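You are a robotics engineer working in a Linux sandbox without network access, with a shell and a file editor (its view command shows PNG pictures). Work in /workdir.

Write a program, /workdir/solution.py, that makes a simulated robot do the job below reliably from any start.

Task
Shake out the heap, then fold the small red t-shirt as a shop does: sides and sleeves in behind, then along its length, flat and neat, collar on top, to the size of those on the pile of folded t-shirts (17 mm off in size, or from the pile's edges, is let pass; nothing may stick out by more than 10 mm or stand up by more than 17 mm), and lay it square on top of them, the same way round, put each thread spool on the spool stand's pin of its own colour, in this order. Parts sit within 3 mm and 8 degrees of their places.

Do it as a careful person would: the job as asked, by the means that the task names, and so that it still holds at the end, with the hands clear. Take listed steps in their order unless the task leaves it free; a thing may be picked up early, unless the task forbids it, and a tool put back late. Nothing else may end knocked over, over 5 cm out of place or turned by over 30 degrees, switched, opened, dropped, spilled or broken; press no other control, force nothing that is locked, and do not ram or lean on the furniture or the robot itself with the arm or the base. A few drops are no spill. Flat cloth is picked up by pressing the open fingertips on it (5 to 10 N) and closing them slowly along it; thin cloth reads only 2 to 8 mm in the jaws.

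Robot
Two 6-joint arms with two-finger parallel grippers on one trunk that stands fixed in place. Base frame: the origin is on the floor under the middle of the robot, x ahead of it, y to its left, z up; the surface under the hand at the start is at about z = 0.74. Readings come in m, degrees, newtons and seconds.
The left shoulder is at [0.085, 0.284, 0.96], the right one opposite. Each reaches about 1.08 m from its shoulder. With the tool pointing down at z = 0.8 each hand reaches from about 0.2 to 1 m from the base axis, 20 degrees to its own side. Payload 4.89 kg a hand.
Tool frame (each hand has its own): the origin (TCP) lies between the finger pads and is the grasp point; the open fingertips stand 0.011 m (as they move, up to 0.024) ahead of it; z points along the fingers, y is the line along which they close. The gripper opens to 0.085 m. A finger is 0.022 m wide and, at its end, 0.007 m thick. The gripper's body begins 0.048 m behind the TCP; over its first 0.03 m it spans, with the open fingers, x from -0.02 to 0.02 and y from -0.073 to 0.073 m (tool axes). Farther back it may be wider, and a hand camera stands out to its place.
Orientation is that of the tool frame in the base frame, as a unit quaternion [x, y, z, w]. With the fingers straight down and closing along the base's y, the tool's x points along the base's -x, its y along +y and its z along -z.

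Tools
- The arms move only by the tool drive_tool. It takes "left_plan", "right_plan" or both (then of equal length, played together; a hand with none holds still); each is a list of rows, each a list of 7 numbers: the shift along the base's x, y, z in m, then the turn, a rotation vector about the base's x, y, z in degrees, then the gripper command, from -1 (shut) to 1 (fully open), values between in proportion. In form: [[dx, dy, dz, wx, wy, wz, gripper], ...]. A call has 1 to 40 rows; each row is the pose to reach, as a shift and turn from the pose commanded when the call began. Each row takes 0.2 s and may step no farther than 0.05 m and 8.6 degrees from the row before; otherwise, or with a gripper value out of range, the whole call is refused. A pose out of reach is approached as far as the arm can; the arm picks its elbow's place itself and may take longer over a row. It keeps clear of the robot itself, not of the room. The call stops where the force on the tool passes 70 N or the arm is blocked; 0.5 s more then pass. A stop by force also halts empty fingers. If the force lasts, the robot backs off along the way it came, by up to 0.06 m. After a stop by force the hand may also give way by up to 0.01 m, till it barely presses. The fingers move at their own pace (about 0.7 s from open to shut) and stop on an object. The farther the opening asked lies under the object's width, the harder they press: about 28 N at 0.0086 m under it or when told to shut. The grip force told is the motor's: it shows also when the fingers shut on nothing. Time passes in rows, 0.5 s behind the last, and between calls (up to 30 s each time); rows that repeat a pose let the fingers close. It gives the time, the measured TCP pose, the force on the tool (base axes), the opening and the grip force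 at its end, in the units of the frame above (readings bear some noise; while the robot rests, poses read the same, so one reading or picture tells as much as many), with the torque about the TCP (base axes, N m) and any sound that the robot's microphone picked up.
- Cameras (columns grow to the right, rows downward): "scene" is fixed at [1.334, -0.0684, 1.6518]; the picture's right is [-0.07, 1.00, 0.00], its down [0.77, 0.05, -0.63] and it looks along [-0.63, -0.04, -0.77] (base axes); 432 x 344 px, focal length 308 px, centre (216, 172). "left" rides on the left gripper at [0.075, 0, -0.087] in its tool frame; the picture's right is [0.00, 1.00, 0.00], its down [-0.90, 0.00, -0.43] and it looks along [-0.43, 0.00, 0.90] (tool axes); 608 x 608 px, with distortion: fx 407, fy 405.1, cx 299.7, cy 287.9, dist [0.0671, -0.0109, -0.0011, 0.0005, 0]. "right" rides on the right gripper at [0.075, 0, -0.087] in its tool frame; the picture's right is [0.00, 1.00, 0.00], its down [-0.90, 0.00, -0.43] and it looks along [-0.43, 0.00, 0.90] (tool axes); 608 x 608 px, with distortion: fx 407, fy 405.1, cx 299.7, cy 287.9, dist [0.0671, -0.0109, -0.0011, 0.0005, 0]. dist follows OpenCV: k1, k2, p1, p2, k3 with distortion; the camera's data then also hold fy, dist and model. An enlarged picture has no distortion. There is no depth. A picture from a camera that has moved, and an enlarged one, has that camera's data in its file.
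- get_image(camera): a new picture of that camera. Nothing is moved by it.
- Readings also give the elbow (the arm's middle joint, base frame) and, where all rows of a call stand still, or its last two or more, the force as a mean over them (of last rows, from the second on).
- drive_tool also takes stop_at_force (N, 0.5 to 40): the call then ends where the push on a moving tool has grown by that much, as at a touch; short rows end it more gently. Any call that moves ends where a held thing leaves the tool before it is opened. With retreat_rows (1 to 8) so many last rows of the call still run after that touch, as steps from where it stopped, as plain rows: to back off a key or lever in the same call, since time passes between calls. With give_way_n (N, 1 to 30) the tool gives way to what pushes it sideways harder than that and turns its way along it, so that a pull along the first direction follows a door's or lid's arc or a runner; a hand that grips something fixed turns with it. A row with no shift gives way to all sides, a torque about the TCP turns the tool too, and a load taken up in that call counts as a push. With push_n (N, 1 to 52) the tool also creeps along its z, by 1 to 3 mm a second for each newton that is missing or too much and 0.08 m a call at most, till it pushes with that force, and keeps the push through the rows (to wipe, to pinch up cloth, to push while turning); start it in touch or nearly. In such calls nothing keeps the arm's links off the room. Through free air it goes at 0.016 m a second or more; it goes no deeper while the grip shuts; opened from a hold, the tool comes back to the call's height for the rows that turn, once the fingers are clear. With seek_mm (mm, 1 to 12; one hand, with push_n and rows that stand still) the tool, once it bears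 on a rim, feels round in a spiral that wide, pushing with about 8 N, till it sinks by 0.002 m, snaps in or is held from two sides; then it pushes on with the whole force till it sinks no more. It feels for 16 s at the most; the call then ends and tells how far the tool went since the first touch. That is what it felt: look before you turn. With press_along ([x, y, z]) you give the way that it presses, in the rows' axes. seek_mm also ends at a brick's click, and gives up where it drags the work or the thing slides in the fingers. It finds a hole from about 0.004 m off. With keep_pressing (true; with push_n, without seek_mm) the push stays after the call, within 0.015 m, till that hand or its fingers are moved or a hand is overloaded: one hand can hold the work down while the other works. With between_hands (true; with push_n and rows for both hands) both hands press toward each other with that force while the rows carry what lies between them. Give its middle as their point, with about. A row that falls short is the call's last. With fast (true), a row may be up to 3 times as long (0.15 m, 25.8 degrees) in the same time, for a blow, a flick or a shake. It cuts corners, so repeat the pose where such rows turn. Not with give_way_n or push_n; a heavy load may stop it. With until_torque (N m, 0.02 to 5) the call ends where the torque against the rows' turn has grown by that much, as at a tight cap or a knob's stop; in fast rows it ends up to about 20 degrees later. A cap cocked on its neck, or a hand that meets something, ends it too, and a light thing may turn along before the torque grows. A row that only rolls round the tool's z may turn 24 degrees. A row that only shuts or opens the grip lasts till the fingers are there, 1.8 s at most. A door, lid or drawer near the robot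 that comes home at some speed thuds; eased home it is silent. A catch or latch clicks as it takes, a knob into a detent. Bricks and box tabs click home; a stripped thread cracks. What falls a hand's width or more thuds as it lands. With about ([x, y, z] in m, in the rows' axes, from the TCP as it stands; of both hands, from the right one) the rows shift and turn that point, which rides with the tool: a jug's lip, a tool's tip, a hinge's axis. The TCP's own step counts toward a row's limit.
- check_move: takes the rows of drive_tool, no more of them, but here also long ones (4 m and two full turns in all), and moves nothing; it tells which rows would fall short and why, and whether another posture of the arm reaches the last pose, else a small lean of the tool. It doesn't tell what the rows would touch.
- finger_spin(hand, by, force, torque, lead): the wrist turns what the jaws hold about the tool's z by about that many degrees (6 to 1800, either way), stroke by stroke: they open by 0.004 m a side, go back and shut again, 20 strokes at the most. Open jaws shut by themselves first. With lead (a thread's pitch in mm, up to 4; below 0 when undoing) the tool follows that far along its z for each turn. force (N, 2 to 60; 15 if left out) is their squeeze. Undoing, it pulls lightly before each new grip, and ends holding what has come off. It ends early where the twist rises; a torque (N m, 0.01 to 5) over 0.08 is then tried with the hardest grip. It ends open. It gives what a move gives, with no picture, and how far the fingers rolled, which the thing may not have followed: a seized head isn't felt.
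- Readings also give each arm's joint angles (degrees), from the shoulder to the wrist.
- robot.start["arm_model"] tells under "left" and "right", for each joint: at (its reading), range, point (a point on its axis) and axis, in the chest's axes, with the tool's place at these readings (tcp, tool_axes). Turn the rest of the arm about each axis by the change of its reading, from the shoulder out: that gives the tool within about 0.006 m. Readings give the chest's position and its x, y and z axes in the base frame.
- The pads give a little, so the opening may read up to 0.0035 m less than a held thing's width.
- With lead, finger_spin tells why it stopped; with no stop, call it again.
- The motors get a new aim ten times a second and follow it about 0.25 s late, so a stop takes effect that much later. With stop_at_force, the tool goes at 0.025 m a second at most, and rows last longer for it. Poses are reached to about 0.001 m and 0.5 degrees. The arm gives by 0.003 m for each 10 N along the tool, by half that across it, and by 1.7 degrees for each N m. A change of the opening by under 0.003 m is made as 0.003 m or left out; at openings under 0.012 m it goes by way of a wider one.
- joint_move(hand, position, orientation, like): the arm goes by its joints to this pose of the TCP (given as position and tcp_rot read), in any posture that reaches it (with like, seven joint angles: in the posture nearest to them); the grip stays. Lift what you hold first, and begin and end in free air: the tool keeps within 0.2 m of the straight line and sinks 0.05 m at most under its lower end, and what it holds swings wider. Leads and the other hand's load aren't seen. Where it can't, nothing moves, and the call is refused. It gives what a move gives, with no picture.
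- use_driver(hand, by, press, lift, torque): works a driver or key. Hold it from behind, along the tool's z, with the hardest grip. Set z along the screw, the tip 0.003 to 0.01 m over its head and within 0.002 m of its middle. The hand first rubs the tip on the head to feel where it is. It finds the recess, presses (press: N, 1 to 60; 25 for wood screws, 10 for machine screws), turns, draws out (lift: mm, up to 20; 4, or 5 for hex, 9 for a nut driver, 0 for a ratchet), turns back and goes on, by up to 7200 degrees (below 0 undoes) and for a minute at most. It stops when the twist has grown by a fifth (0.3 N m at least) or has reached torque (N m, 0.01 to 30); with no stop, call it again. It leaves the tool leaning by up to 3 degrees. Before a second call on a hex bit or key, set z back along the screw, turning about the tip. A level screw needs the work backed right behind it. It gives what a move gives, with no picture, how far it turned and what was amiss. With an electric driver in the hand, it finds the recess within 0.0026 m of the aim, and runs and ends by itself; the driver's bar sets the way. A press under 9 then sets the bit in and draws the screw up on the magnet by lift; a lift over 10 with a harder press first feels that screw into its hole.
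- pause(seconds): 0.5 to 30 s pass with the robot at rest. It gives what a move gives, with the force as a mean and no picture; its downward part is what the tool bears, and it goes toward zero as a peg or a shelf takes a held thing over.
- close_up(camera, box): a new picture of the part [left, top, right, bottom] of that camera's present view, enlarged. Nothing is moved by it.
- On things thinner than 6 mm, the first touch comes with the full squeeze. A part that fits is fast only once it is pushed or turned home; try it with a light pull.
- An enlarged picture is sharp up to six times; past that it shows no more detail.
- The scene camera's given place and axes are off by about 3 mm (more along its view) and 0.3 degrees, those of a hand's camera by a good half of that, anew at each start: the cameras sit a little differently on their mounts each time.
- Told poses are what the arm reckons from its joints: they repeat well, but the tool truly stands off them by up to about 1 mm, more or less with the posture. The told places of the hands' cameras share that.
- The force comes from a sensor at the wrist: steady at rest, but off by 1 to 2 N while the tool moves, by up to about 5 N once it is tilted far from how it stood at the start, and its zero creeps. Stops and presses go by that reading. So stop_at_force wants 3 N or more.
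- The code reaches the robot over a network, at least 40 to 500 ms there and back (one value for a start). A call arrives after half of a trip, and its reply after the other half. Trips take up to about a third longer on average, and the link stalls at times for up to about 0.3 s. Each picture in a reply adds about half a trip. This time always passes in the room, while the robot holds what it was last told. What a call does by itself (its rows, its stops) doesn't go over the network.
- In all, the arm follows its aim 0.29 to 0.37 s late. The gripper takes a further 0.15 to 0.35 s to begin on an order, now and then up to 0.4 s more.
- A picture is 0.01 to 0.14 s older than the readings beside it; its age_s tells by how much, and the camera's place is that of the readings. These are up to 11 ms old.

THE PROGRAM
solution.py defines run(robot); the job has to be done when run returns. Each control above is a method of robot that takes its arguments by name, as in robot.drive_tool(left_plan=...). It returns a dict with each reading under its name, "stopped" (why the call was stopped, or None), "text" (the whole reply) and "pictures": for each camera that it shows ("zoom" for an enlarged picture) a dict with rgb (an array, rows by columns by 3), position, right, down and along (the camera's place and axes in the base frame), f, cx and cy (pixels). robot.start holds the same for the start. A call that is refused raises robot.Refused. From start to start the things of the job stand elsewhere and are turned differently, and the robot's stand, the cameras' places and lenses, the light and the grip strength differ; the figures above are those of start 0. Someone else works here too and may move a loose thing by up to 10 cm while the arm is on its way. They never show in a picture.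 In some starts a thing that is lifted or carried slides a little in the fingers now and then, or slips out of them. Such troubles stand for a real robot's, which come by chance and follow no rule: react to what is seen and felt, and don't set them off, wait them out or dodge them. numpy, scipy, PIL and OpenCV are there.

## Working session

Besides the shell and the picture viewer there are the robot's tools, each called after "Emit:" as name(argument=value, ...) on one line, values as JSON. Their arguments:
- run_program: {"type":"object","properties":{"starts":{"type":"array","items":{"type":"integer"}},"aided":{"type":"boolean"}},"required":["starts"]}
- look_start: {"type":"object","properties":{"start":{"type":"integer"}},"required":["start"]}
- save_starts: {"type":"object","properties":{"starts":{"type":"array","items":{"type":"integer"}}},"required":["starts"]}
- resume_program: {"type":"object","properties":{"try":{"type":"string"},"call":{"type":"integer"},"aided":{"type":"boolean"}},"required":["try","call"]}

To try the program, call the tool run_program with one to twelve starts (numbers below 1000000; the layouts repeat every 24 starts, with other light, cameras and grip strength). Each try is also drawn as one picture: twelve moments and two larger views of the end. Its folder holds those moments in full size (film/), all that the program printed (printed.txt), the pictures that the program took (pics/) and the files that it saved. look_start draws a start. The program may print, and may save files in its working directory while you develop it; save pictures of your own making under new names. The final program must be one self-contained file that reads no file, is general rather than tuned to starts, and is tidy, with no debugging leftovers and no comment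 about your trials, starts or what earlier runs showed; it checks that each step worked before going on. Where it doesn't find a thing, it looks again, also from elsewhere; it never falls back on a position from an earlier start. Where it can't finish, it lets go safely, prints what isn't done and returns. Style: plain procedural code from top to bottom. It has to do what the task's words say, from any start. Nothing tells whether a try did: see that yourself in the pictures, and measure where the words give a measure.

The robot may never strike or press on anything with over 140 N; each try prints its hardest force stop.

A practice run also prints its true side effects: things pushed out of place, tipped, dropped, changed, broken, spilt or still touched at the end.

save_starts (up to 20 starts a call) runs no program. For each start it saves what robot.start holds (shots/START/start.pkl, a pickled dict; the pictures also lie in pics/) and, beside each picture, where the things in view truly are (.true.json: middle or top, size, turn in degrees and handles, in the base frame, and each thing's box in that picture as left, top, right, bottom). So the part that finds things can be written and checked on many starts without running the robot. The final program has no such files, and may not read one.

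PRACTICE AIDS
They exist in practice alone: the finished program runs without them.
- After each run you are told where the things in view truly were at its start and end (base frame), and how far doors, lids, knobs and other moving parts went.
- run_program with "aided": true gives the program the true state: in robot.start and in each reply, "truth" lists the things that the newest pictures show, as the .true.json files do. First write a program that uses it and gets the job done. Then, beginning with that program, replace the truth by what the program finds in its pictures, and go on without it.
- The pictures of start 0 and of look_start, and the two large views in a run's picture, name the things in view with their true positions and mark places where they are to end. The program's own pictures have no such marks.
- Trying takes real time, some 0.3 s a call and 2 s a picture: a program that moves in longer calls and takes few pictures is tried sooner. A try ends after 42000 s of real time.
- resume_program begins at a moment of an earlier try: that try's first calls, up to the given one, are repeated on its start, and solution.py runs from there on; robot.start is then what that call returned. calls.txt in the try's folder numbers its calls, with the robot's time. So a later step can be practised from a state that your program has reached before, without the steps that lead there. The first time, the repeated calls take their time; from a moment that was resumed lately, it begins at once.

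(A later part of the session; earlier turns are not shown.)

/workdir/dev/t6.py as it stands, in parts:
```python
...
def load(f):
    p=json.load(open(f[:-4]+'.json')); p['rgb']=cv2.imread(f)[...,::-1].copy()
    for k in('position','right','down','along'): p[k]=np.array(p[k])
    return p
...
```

View /workdir/view/m.png

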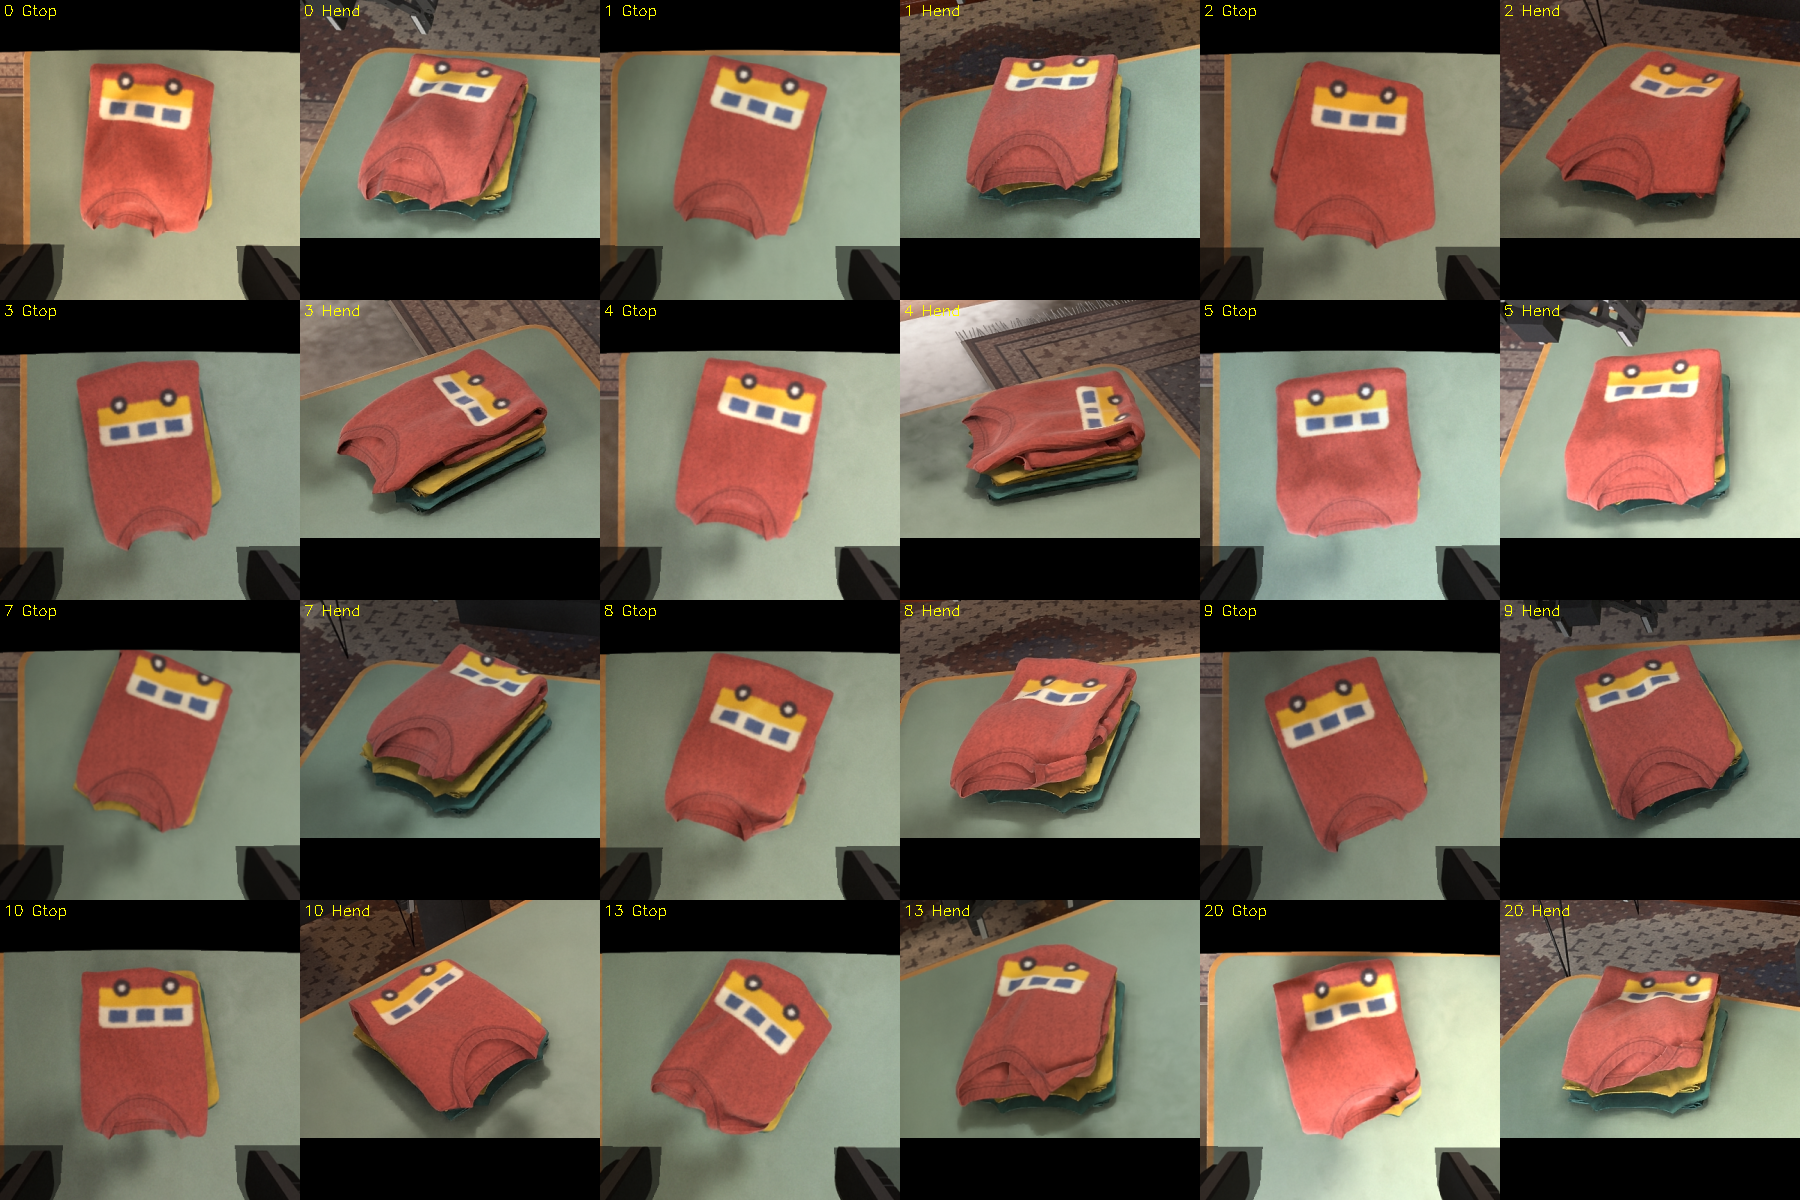

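```bash
cd /workdir; python3 dev/grid.py 009 4flat,6flat 6 320 0.85
```

```text
(no output)
```

View /workdir/view/m.png

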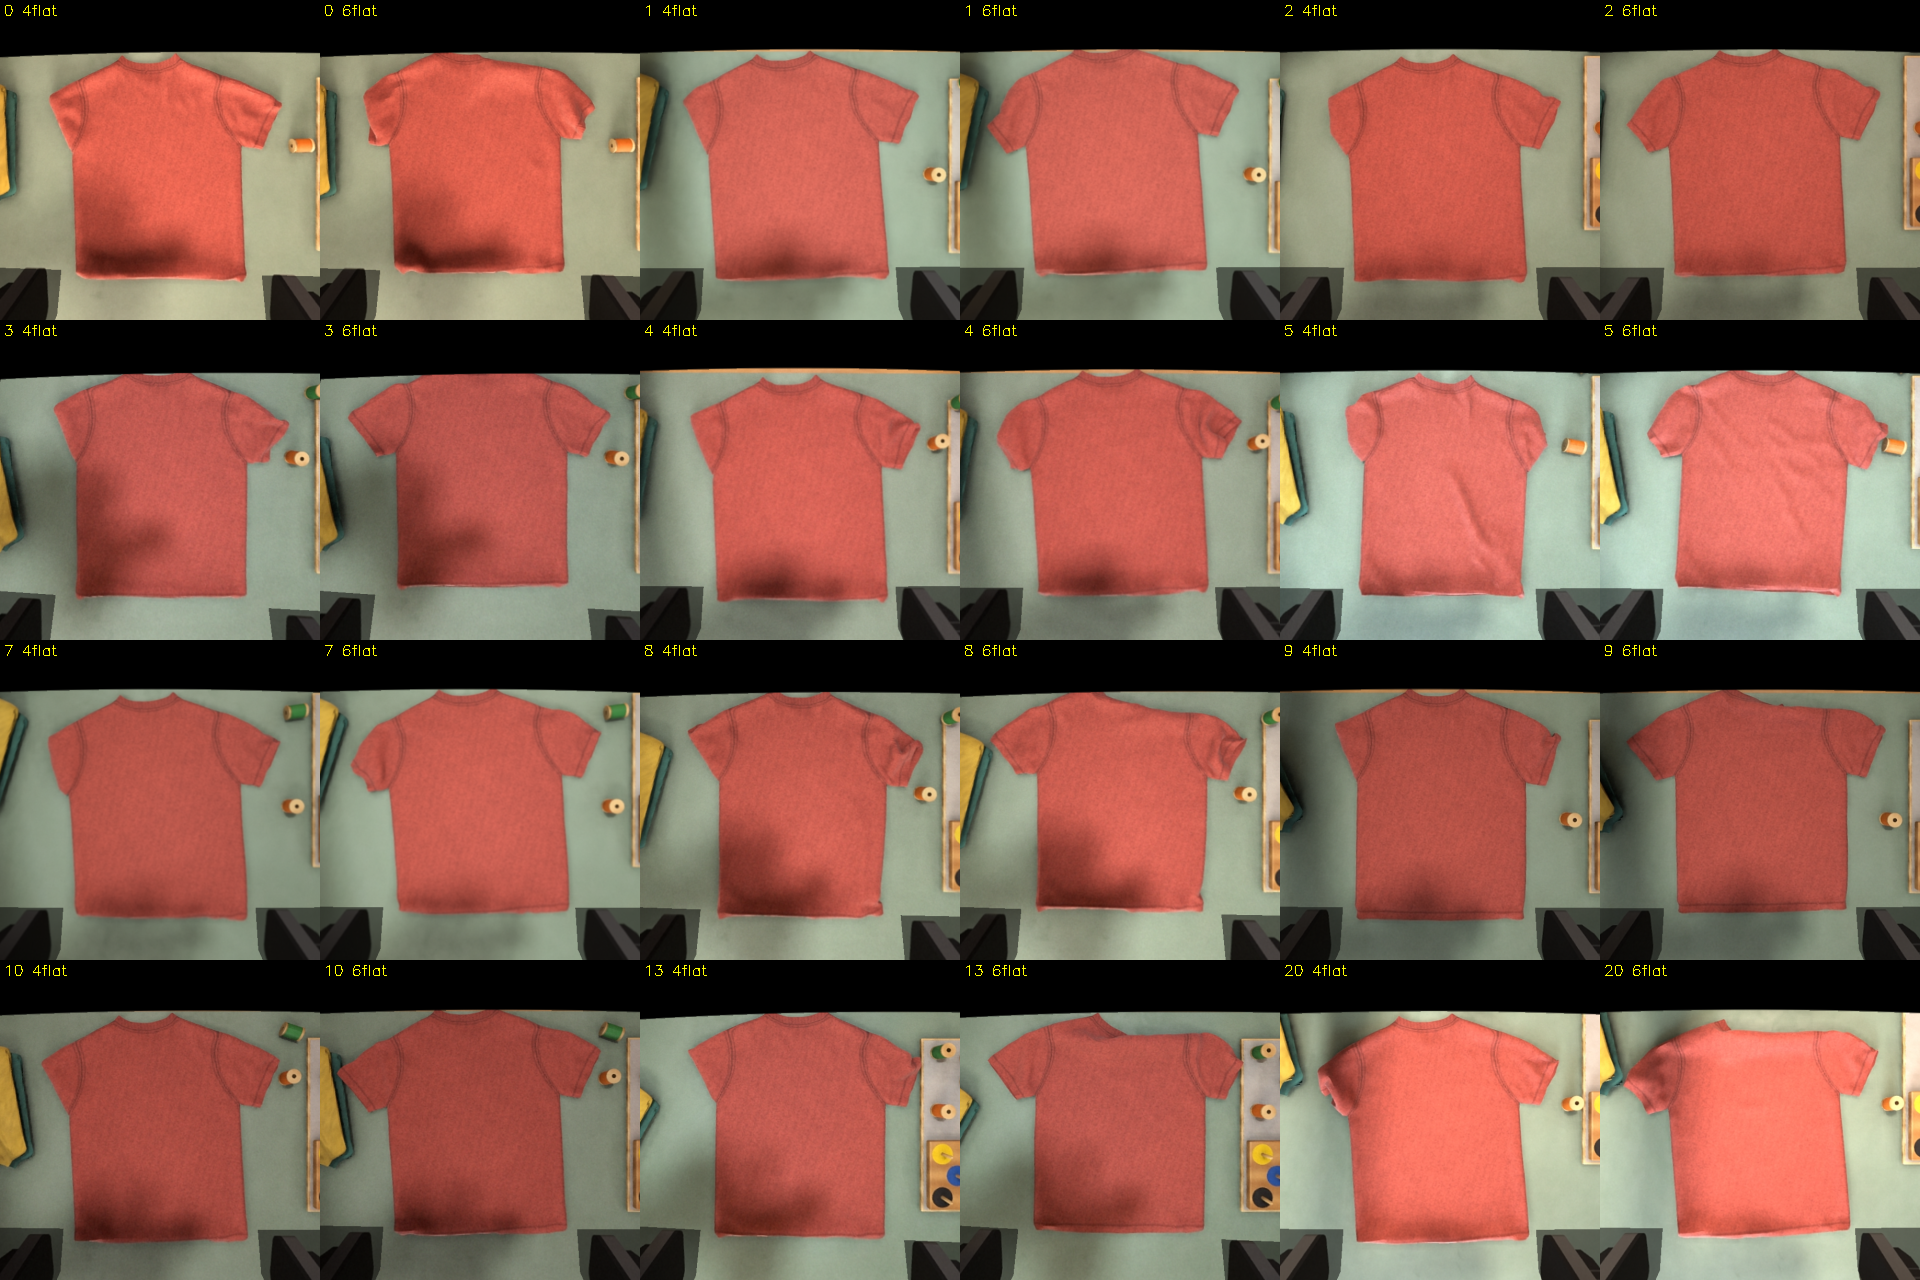

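```bash
cd /workdir; python3 dev/grid.py 009 8one,9shifted,Astrip 6 320 0.8 0,1,2,3,4,5; cp view/m.png view/m1.png; python3 dev/grid.py 009 8one,9shifted,Astrip 6 320 0.8 7,8,9,10,13,20; cp view/m.png view/m2.png
```

```text
(no output)
```

View /workdir/view/m1.png

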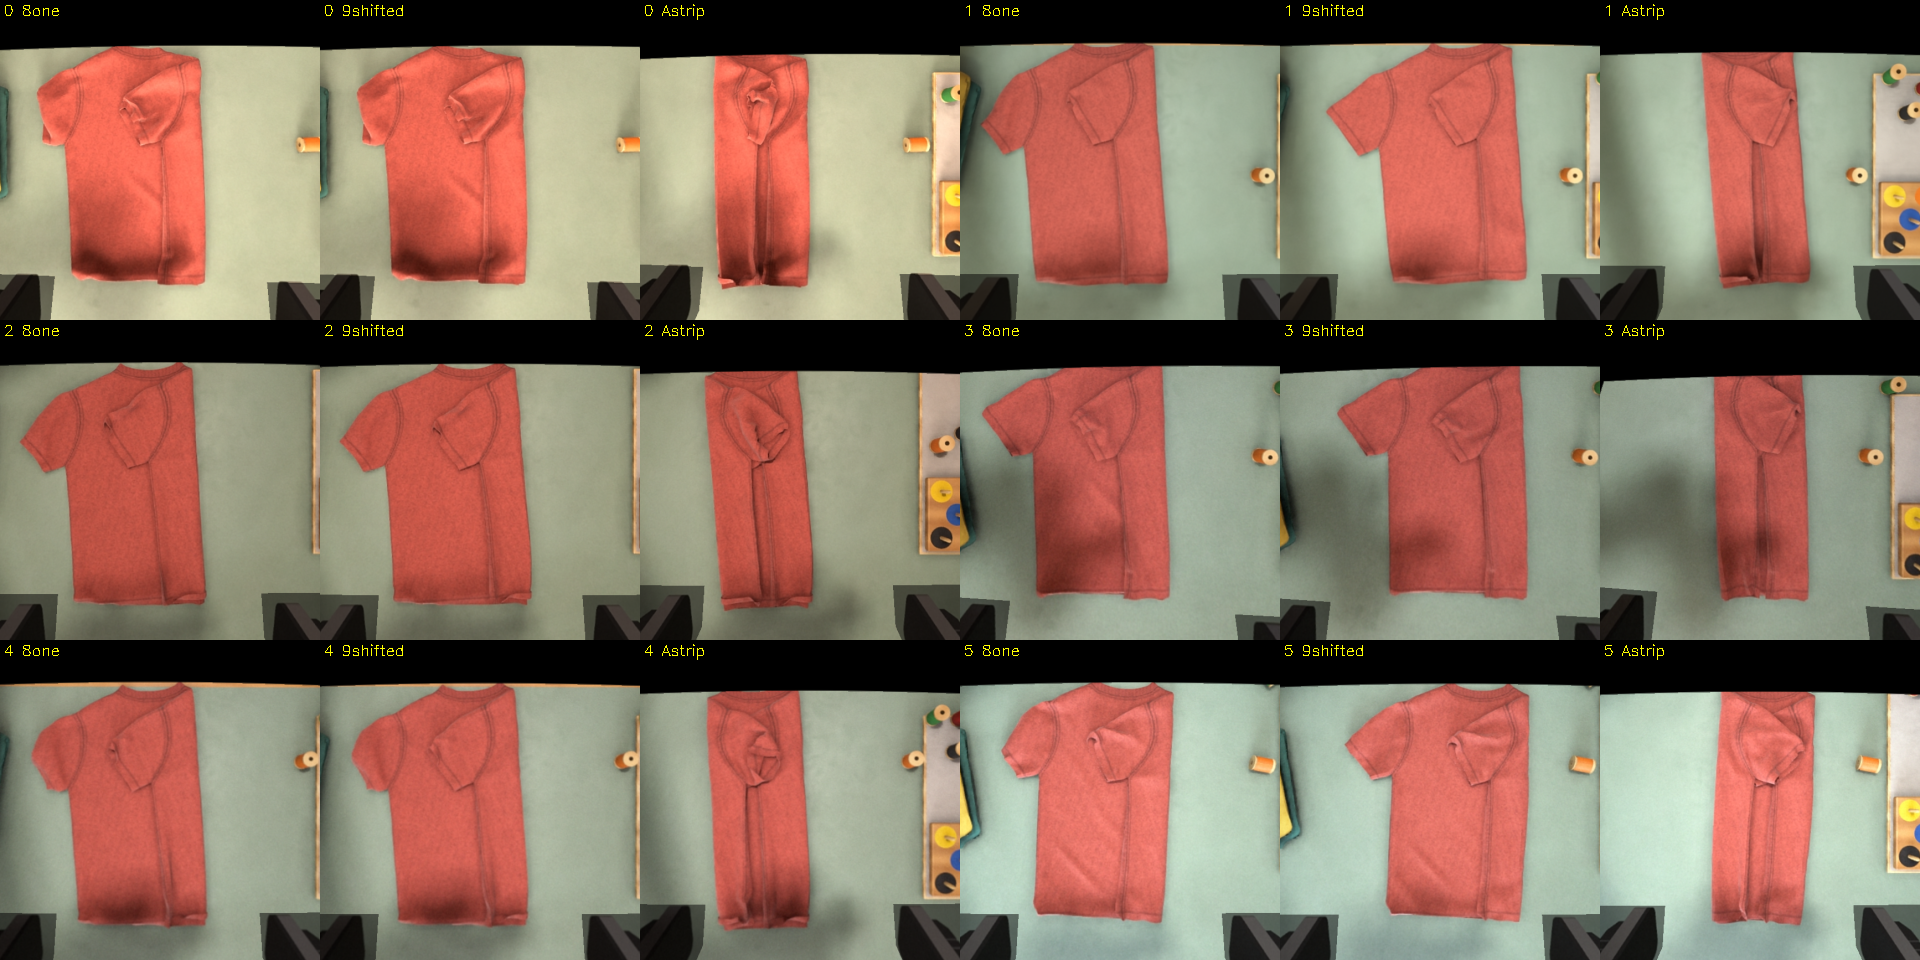

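View /workdir/view/m2.png

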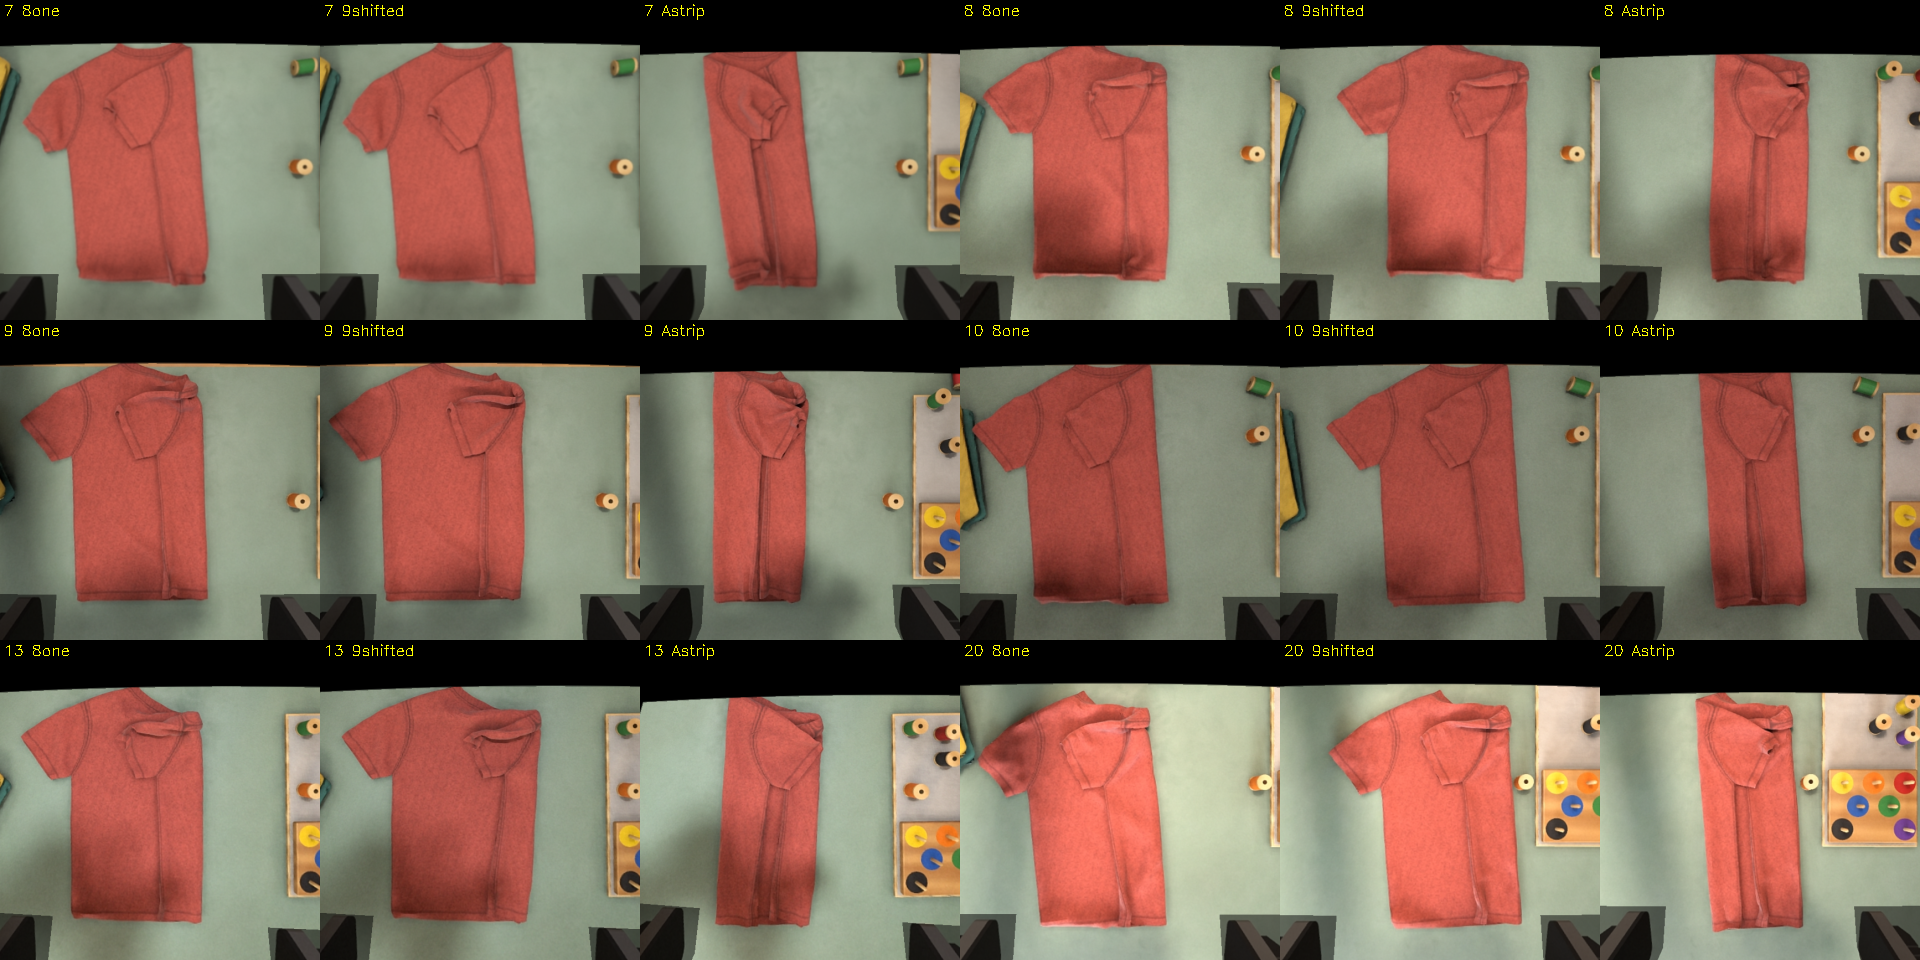

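```bash
cd /workdir; python3 dev/grid.py 009 Cpacket,Ehang 6 320 0.5; cp view/m.png view/m1.png; grep -hE "^(layout|strip|packet|shift|pat z|SHORT|held)" runs/009_start{0,1,4,10}/log.txt | tr '\n' ';' | cut -c1-3500; for s in 0 1 2 3 4 5 7 8 9 10 13 20; do echo; echo -n "$s: "; grep TRUTH runs/009_start$s/log.txt | sed -E 's/.*open ([0-9.]+) top ([0-9.]+).*/\1|\2/' | tr '\n' ' '; done
```

```text
layout 0 {'close': 2, 'delta': 0, 'over': True, 'half': 0.15, 'slide': True, 'two': False, 'pat': True};held ['right'];held ['left', 'right'];held ['left', 'right'];held ['left', 'right'];held ['right'];held ['left'];shift 0.06;held ['left'];held ['right'];strip 0.4205910730968967 0.1693841451183878;held ['left', 'right'];pat z 0.0064 [-0.3  0.1  5.3];pat z 0.0073 [-1.6 -0.6  5.5];pat z 0.003 [-2.2 -0.4 11.1];pat z 0.0079 [-1.1 -0.6  4.1];packet 0.2135076815268207 0.17410787157768798;held ['right'];pat z 0.0062 [-1.6  0.1  5.4];pat z 0.0077 [-1.4 -1.2  4.5];pat z 0.0091 [-1.5 -0.6  5.1];pat z 0.003 [-1.7 -0.1  7. ];layout 1 {'close': 2, 'delta': 30, 'over': True, 'half': 0.15, 'slide': False, 'two': False, 'pat': True};held ['right'];held ['left', 'right'];held ['left', 'right'];held ['left', 'right'];held ['right'];held ['left'];shift 0.07999999999999999;held ['left', 'right'];held ['left'];held ['right'];strip 0.4286109450350188 0.16474199897344505;held ['left', 'right'];pat z 0.0066 [-1.1  0.2  4.6];pat z 0.0082 [-1.8 -0.5  5.3];pat z 0.0096 [-1.6 -0.6  4.3];pat z 0.0079 [-1.4 -1.2  4.3];packet 0.2179027012538366 0.16696007434158766;held ['right'];pat z 0.0065 [-1.5 -0.1  4.9];pat z 0.0092 [-1.   0.5  4.5];pat z 0.0096 [-1.1  0.4  4.6];pat z 0.0065 [-1.1  0.3  3.3];layout 4 {'close': 2, 'delta': 30, 'over': False, 'half': 0.15, 'slide': True, 'two': False, 'pat': True};held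 ['right'];held ['left', 'right'];held ['left', 'right'];held ['left', 'right'];held ['right'];held ['left'];shift 0.06;held ['left'];held ['right'];strip 0.43248401464359365 0.1699094513340093;held ['right'];pat z 0.0072 [-0.2 -0.2  4.3];pat z 0.0079 [-1.2 -0.6  4.8];pat z 0.0089 [-0.3 -0.7  4.9];pat z 0.0082 [-0.6 -0.5  4.3];packet 0.21517644474503733 0.1683698147932165;held ['right'];pat z 0.0075 [0.3 0.3 4.2];pat z 0.0083 [-0.4  0.5  5.3];pat z 0.0092 [-0.4  0.   4.3];pat z 0.003 [-1.  -0.2  4.8];layout 10 {'close': 2, 'delta': 0, 'over': False, 'half': 0.17, 'slide': False, 'two': False, 'pat': True};held ['right'];held ['left', 'right'];held ['left', 'right'];held ['left', 'right'];held ['right'];held ['left'];shift 0.06;held ['left', 'right'];held ['left'];held ['right'];strip 0.4291815934398314 0.166784011294336;held ['left', 'right'];pat z 0.003 [-0.4 -0.1  8.8];pat z 0.0092 [ 0.6 -0.5  3.8];pat z 0.0097 [-0.3 -0.7  3.9];pat z 0.0077 [0.  0.4 4.3];packet 0.21789061353905126 0.1650279849456041;held ['right'];pat z 0.0072 [-0.1  0.7  3.9];pat z 0.0087 [0.7 0.7 5.1];pat z 0.0099 [0.2 0.3 5.3];pat z 0.003 [0.  1.2 6.8];

0: 0.21|0.851 0.21|0.851 0.32|0.823 0.64|0.773 0.93|0.762 0.94|0.77 0.7|0.769 0.71|0.768 0.48|0.779 0.25|0.783 0.25|0.777 0.26|0.821 0.27|0.816 
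1: 0.21|0.851 0.21|0.851 0.31|0.824 0.62|0.787 0.95|0.763 0.98|0.765 0.72|0.762 0.74|0.76 0.48|0.77 0.24|0.779 0.25|0.773 0.25|0.816 0.26|0.812 
2: 0.2|0.851 0.2|0.851 0.32|0.823 0.67|0.774 0.94|0.762 0.97|0.761 0.69|0.761 0.72|0.761 0.48|0.779 0.26|0.807 0.32|0.82 0.32|0.817 
3: 0.2|0.851 0.2|0.851 0.32|0.823 0.62|0.783 0.95|0.767 0.99|0.762 0.72|0.764 0.73|0.762 0.47|0.769 0.26|0.776 0.27|0.819 0.28|0.812 
4: 0.21|0.851 0.21|0.851 0.32|0.818 0.65|0.778 0.93|0.762 0.97|0.764 0.69|0.771 0.7|0.77 0.49|0.773 0.25|0.779 0.25|0.775 0.26|0.825 0.27|0.821 
5: 0.21|0.851 0.21|0.851 0.27|0.823 0.54|0.778 0.86|0.767 0.94|0.765 0.69|0.765 0.72|0.765 0.48|0.778 0.25|0.784 0.26|0.773 0.28|0.815 0.29|0.814 
7: 0.21|0.851 0.21|0.851 0.31|0.824 0.61|0.782 0.93|0.765 0.97|0.763 0.7|0.775 0.72|0.761 0.48|0.774 0.25|0.781 0.24|0.82 0.25|0.814 
8: 0.2|0.851 0.2|0.851 0.28|0.823 0.53|0.782 0.93|0.763 0.94|0.763 0.71|0.785 0.72|0.778 0.47|0.778 0.25|0.791 0.28|0.825 0.28|0.817 
9: 0.21|0.851 0.21|0.851 0.28|0.823 0.62|0.78 0.96|0.764 0.96|0.769 0.71|0.793 0.75|0.779 0.46|0.782 0.24|0.784 0.24|0.777 0.26|0.825 0.27|0.818 
10: 0.21|0.851 0.21|0.851 0.3|0.824 0.63|0.789 0.94|0.764 0.99|0.771 0.71|0.767 0.74|0.76 0.48|0.764 0.24|0.778 0.24|0.773 0.25|0.822 0.26|0.814 
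13: 0.21|0.851 0.21|0.851 0.31|0.82 0.61|0.782 0.94|0.765 0.94|0.771 0.67|0.792 0.73|0.782 0.47|0.779 0.24|0.783 0.25|0.825 0.26|0.821 
20: 0.21|0.851 0.21|0.851 0.31|0.825 0.62|0.789 0.96|0.774 0.94|0.768 0.66|0.783 0.68|0.774 0.46|0.774 0.24|0.779 0.24|0.827 0.26|0.82 
```

View /workdir/view/m1.png

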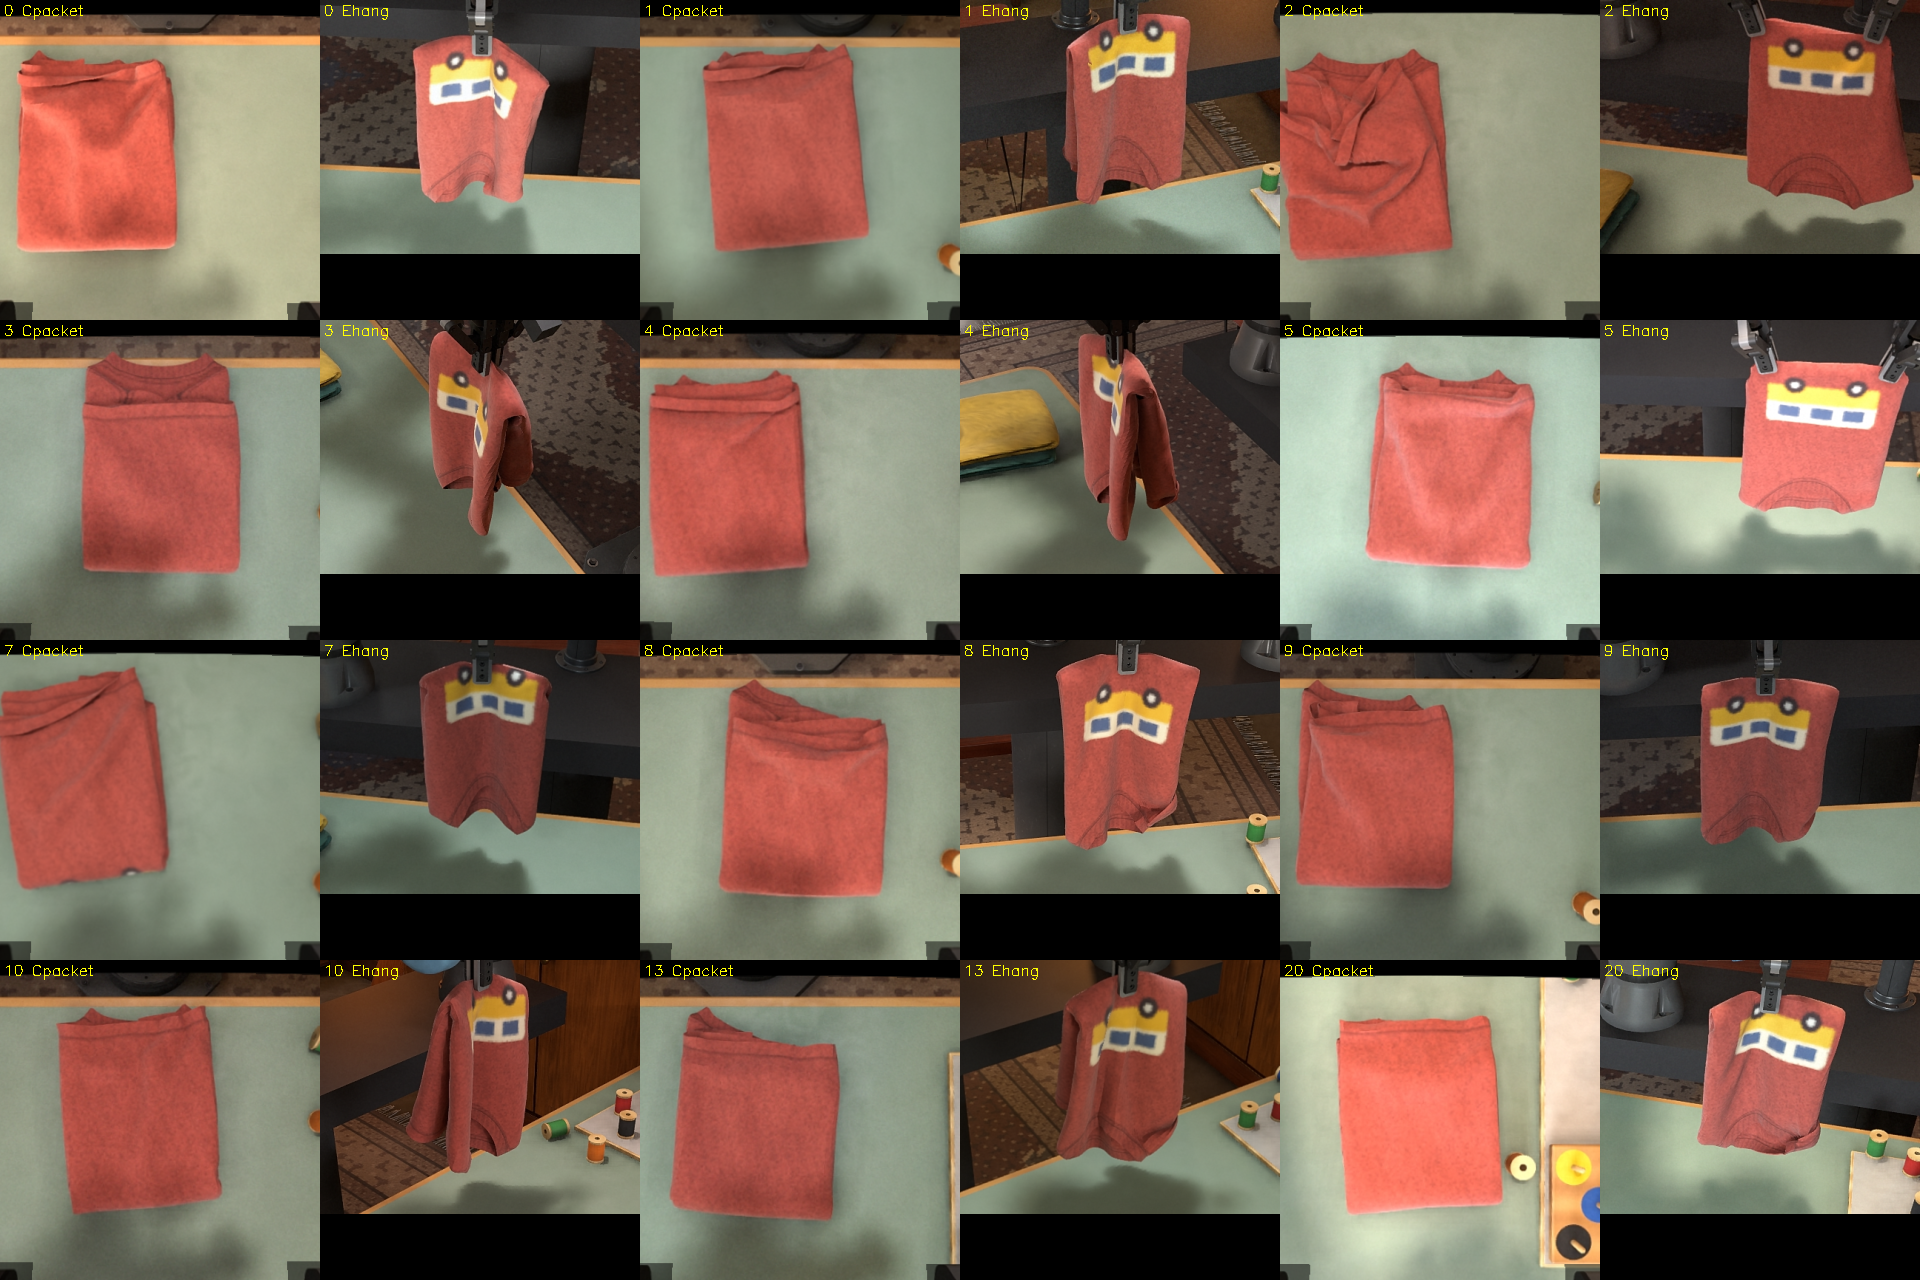

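```bash
cd /workdir; grep -n -A14 "^strip" runs/009_start2/log.txt | cut -c1-260; echo; grep TRUTH runs/009_start1/log.txt | tail -4; ls runs/009_start1/pics | tail -8; python3 - <<'E'
import json,glob
f=sorted(glob.glob('shots/1/pics/*.true.json'))
for g in f:
    t=json.load(open(g))
    print(g)
    for x in (t if isinstance(t,list) else t.get('things',t)):
        if 'shirt' in str(x): print(x)
E
```

```text
91:strip 0.43657876624932984 0.17041658569689602
92-#70 drive_tool t=166.2 real=3 rows=14 l[0.7626, 0.0866, 0.8453] w=0.0300 F=[-1.0, -0.7, 0.5] r[0.7652, -0.0315, 0.8461] w=0.0300 F=[0.4, 0.3, 1.8] 
93-#71 drive_tool t=167.6 real=13 rows=4 l[0.7631, 0.0869, 0.7696] w=0.0307 F=[-1.8, -0.5, 10.8] r[0.7657, -0.0308, 0.771] w=0.0305 F=[-0.5, 0.5, 11.5] 
94-#72 drive_tool t=169.7 real=40 rows=2 l[0.763, 0.0872, 0.7692] w=0.0012 F=[-1.0, -0.7, 6.1] r[0.7656, -0.0313, 0.7714] w=0.0017 F=[-0.4, -0.5, 9.3] 
95-held ['right']
96-#73 drive_tool t=174.8 real=72 rows=22 l[0.3349, 0.0575, 0.7938] w=0.0012 F=[1.2, -1.2, 0.0] r[0.3487, -0.0612, 0.7949] w=0.0017 F=[0.0, 1.0, 3.4] 
97-#74 close_up t=None real=2 {'camera': 'scene', 'box': [175, 149, 290, 241]}
98-#75 drive_tool t=176.8 real=24 rows=4 l[0.31, 0.0536, 0.8614] w=0.0163 F=[-0.6, -0.5, -0.6] r[0.3239, -0.0611, 0.8633] w=0.0163 F=[0.0, 1.1, 1.9] 
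99-#76 drive_tool t=181.6 real=3 rows=16 l[0.4504, 0.4497, 1.0493] w=0.0852 F=[0.5, -0.4, 0.0] r[0.5145, 0.0887, 1.0595] w=0.0852 F=[0.4, -0.3, 0.0] 
100-#77 get_image t=None real=1 {'camera': 'right'}
101-   TRUTH own [[0.35, 0.031, 0.749], [0.384, -0.063, 0.757], [0.458, 0.049, 0.754], [0.445, -0.051, 0.754]] neck [0.35, 0.009, 0.742] open 0.26 top 0.807 corners [[0.35, 0.089, 0.747], [0.358, -0.07, 0.743], [0.564, -0.061, 0.761], [0.552, 0.106, 0.752]]
102-packet 0.21995022094676545 0.17762311610585357
103-#78 drive_tool t=186.1 real=3 rows=14 l[0.5527, 0.0829, 0.8553] w=0.0552 F=[-1.7, -0.3, -0.1] r[0.563, -0.0575, 0.8556] w=0.0552 F=[1.4, -1.1, 0.7] 
104-#79 drive_tool t=187.6 real=10 rows=4 l[0.5534, 0.0829, 0.7755] w=0.0552 F=[-1.1, -1.4, 0.1] r[0.5628, -0.0573, 0.7756] w=0.0552 F=[1.6, -0.9, 0.6] 
105-#80 drive_tool t=190.1 real=53 rows=2 l[0.5553, 0.0835, 0.7798] w=0.0024 F=[-1.3, -1.1, 1.2] r[0.5643, -0.0591, 0.78] w=0.0043 F=[1.2, -1.1, 0.9] 

   TRUTH own [[0.399, -0.114, 0.744], [0.398, -0.144, 0.744], [0.487, -0.039, 0.759], [0.493, -0.184, 0.751]] neck [0.403, -0.129, 0.742] open 0.24 top 0.779 corners [[0.391, -0.049, 0.755], [0.41, -0.199, 0.742], [0.612, -0.187, 0.759], [0.597, -0.023, 0.755]]
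   TRUTH own [[0.399, -0.112, 0.744], [0.398, -0.143, 0.744], [0.489, -0.039, 0.76], [0.493, -0.184, 0.749]] neck [0.404, -0.128, 0.742] open 0.25 top 0.773 corners [[0.393, -0.045, 0.755], [0.416, -0.203, 0.749], [0.614, -0.186, 0.756], [0.6, -0.022, 0.751]]
   TRUTH own [[0.625, -0.541, 0.787], [0.611, -0.585, 0.787], [0.581, -0.471, 0.797], [0.555, -0.615, 0.803]] neck [0.637, -0.575, 0.783] open 0.25 top 0.816 corners [[0.415, -0.589, 0.802], [0.621, -0.643, 0.787], [0.655, -0.488, 0.79], [0.454, -0.436, 0.805]]
   TRUTH own [[0.625, -0.542, 0.786], [0.612, -0.585, 0.786], [0.581, -0.47, 0.791], [0.555, -0.615, 0.8]] neck [0.64, -0.577, 0.783] open 0.26 top 0.812 corners [[0.411, -0.589, 0.794], [0.621, -0.644, 0.787], [0.658, -0.488, 0.79], [0.455, -0.435, 0.8]]
136_right.json
136_right.png
137_zoom.json
137_zoom.png
157_right.json
157_right.png
158_zoom.json
158_zoom.png
shots/1/pics/000_left.true.json
{'name': 'small red t-shirt', 'centre': [0.898, -0.492, 0.772], 'corners': [[0.815, -0.414, 0.744], [0.909, -0.619, 0.748], [0.98, -0.563, 0.742], [0.858, -0.376, 0.743]], 'top_z': 0.851, 'own_corners': [[0.82, -0.473, 0.741], [0.892, -0.487, 0.741], [0.916, -0.601, 0.741], [0.867, -0.402, 0.741]], 'lies_open': 0.21, 'neck': [0.971, -0.538, 0.745]}
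{'name': 'folded t-shirt', 'centre': [0.537, -0.536, 0.771], 'size': [0.189, 0.229, 0.021], 'yaw': -103.0, 'tilt': 0, 'foot_top_z': [0.761, 0.782]}
{'name': 'folded t-shirt', 'centre': [0.547, -0.537, 0.75], 'size': [0.189, 0.229, 0.021], 'yaw': -105.0, 'tilt': 0, 'foot_top_z': [0.738, 0.762]}
shots/1/pics/000_right.true.json
{'name': 'small red t-shirt', 'centre': [0.898, -0.492, 0.772], 'corners': [[0.815, -0.414, 0.744], [0.909, -0.619, 0.748], [0.98, -0.563, 0.742], [0.858, -0.376, 0.743]], 'top_z': 0.851, 'own_corners': [[0.82, -0.473, 0.741], [0.892, -0.487, 0.741], [0.916, -0.601, 0.741], [0.867, -0.402, 0.741]], 'lies_open': 0.21, 'neck': [0.971, -0.538, 0.745], 'box': [84, 296, 273, 449]}
{'name': 'folded t-shirt', 'centre': [0.537, -0.536, 0.771], 'size': [0.189, 0.229, 0.021], 'yaw': -103.0, 'tilt': 0, 'foot_top_z': [0.761, 0.782], 'box': [-34, -45, 180, 177]}
{'name': 'folded t-shirt', 'centre': [0.547, -0.537, 0.75], 'size': [0.189, 0.229, 0.021], 'yaw': -105.0, 'tilt': 0, 'foot_top_z': [0.738, 0.762], 'box': [29, -43, 200, 181]}
shots/1/pics/000_scene.true.json
{'name': 'small red t-shirt', 'centre': [0.898, -0.492, 0.772], 'corners': [[0.815, -0.414, 0.744], [0.909, -0.619, 0.748], [0.98, -0.563, 0.742], [0.858, -0.376, 0.743]], 'top_z': 0.851, 'own_corners': [[0.82, -0.473, 0.741], [0.892, -0.487, 0.741], [0.916, -0.601, 0.741], [0.867, -0.402, 0.741]], 'lies_open': 0.21, 'neck': [0.971, -0.538, 0.745], 'box': [68, 266, 179, 344]}
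{'name': 'folded t-shirt', 'centre': [0.537, -0.536, 0.771], 'size': [0.189, 0.229, 0.021], 'yaw': -103.0, 'tilt': 0, 'foot_top_z': [0.761, 0.782], 'box': [54, 167, 127, 228]}
{'name': 'folded t-shirt', 'centre': [0.547, -0.537, 0.75], 'size': [0.189, 0.229, 0.021], 'yaw': -105.0, 'tilt': 0, 'foot_top_z': [0.738, 0.762], 'box': [57, 174, 132, 234]}
```

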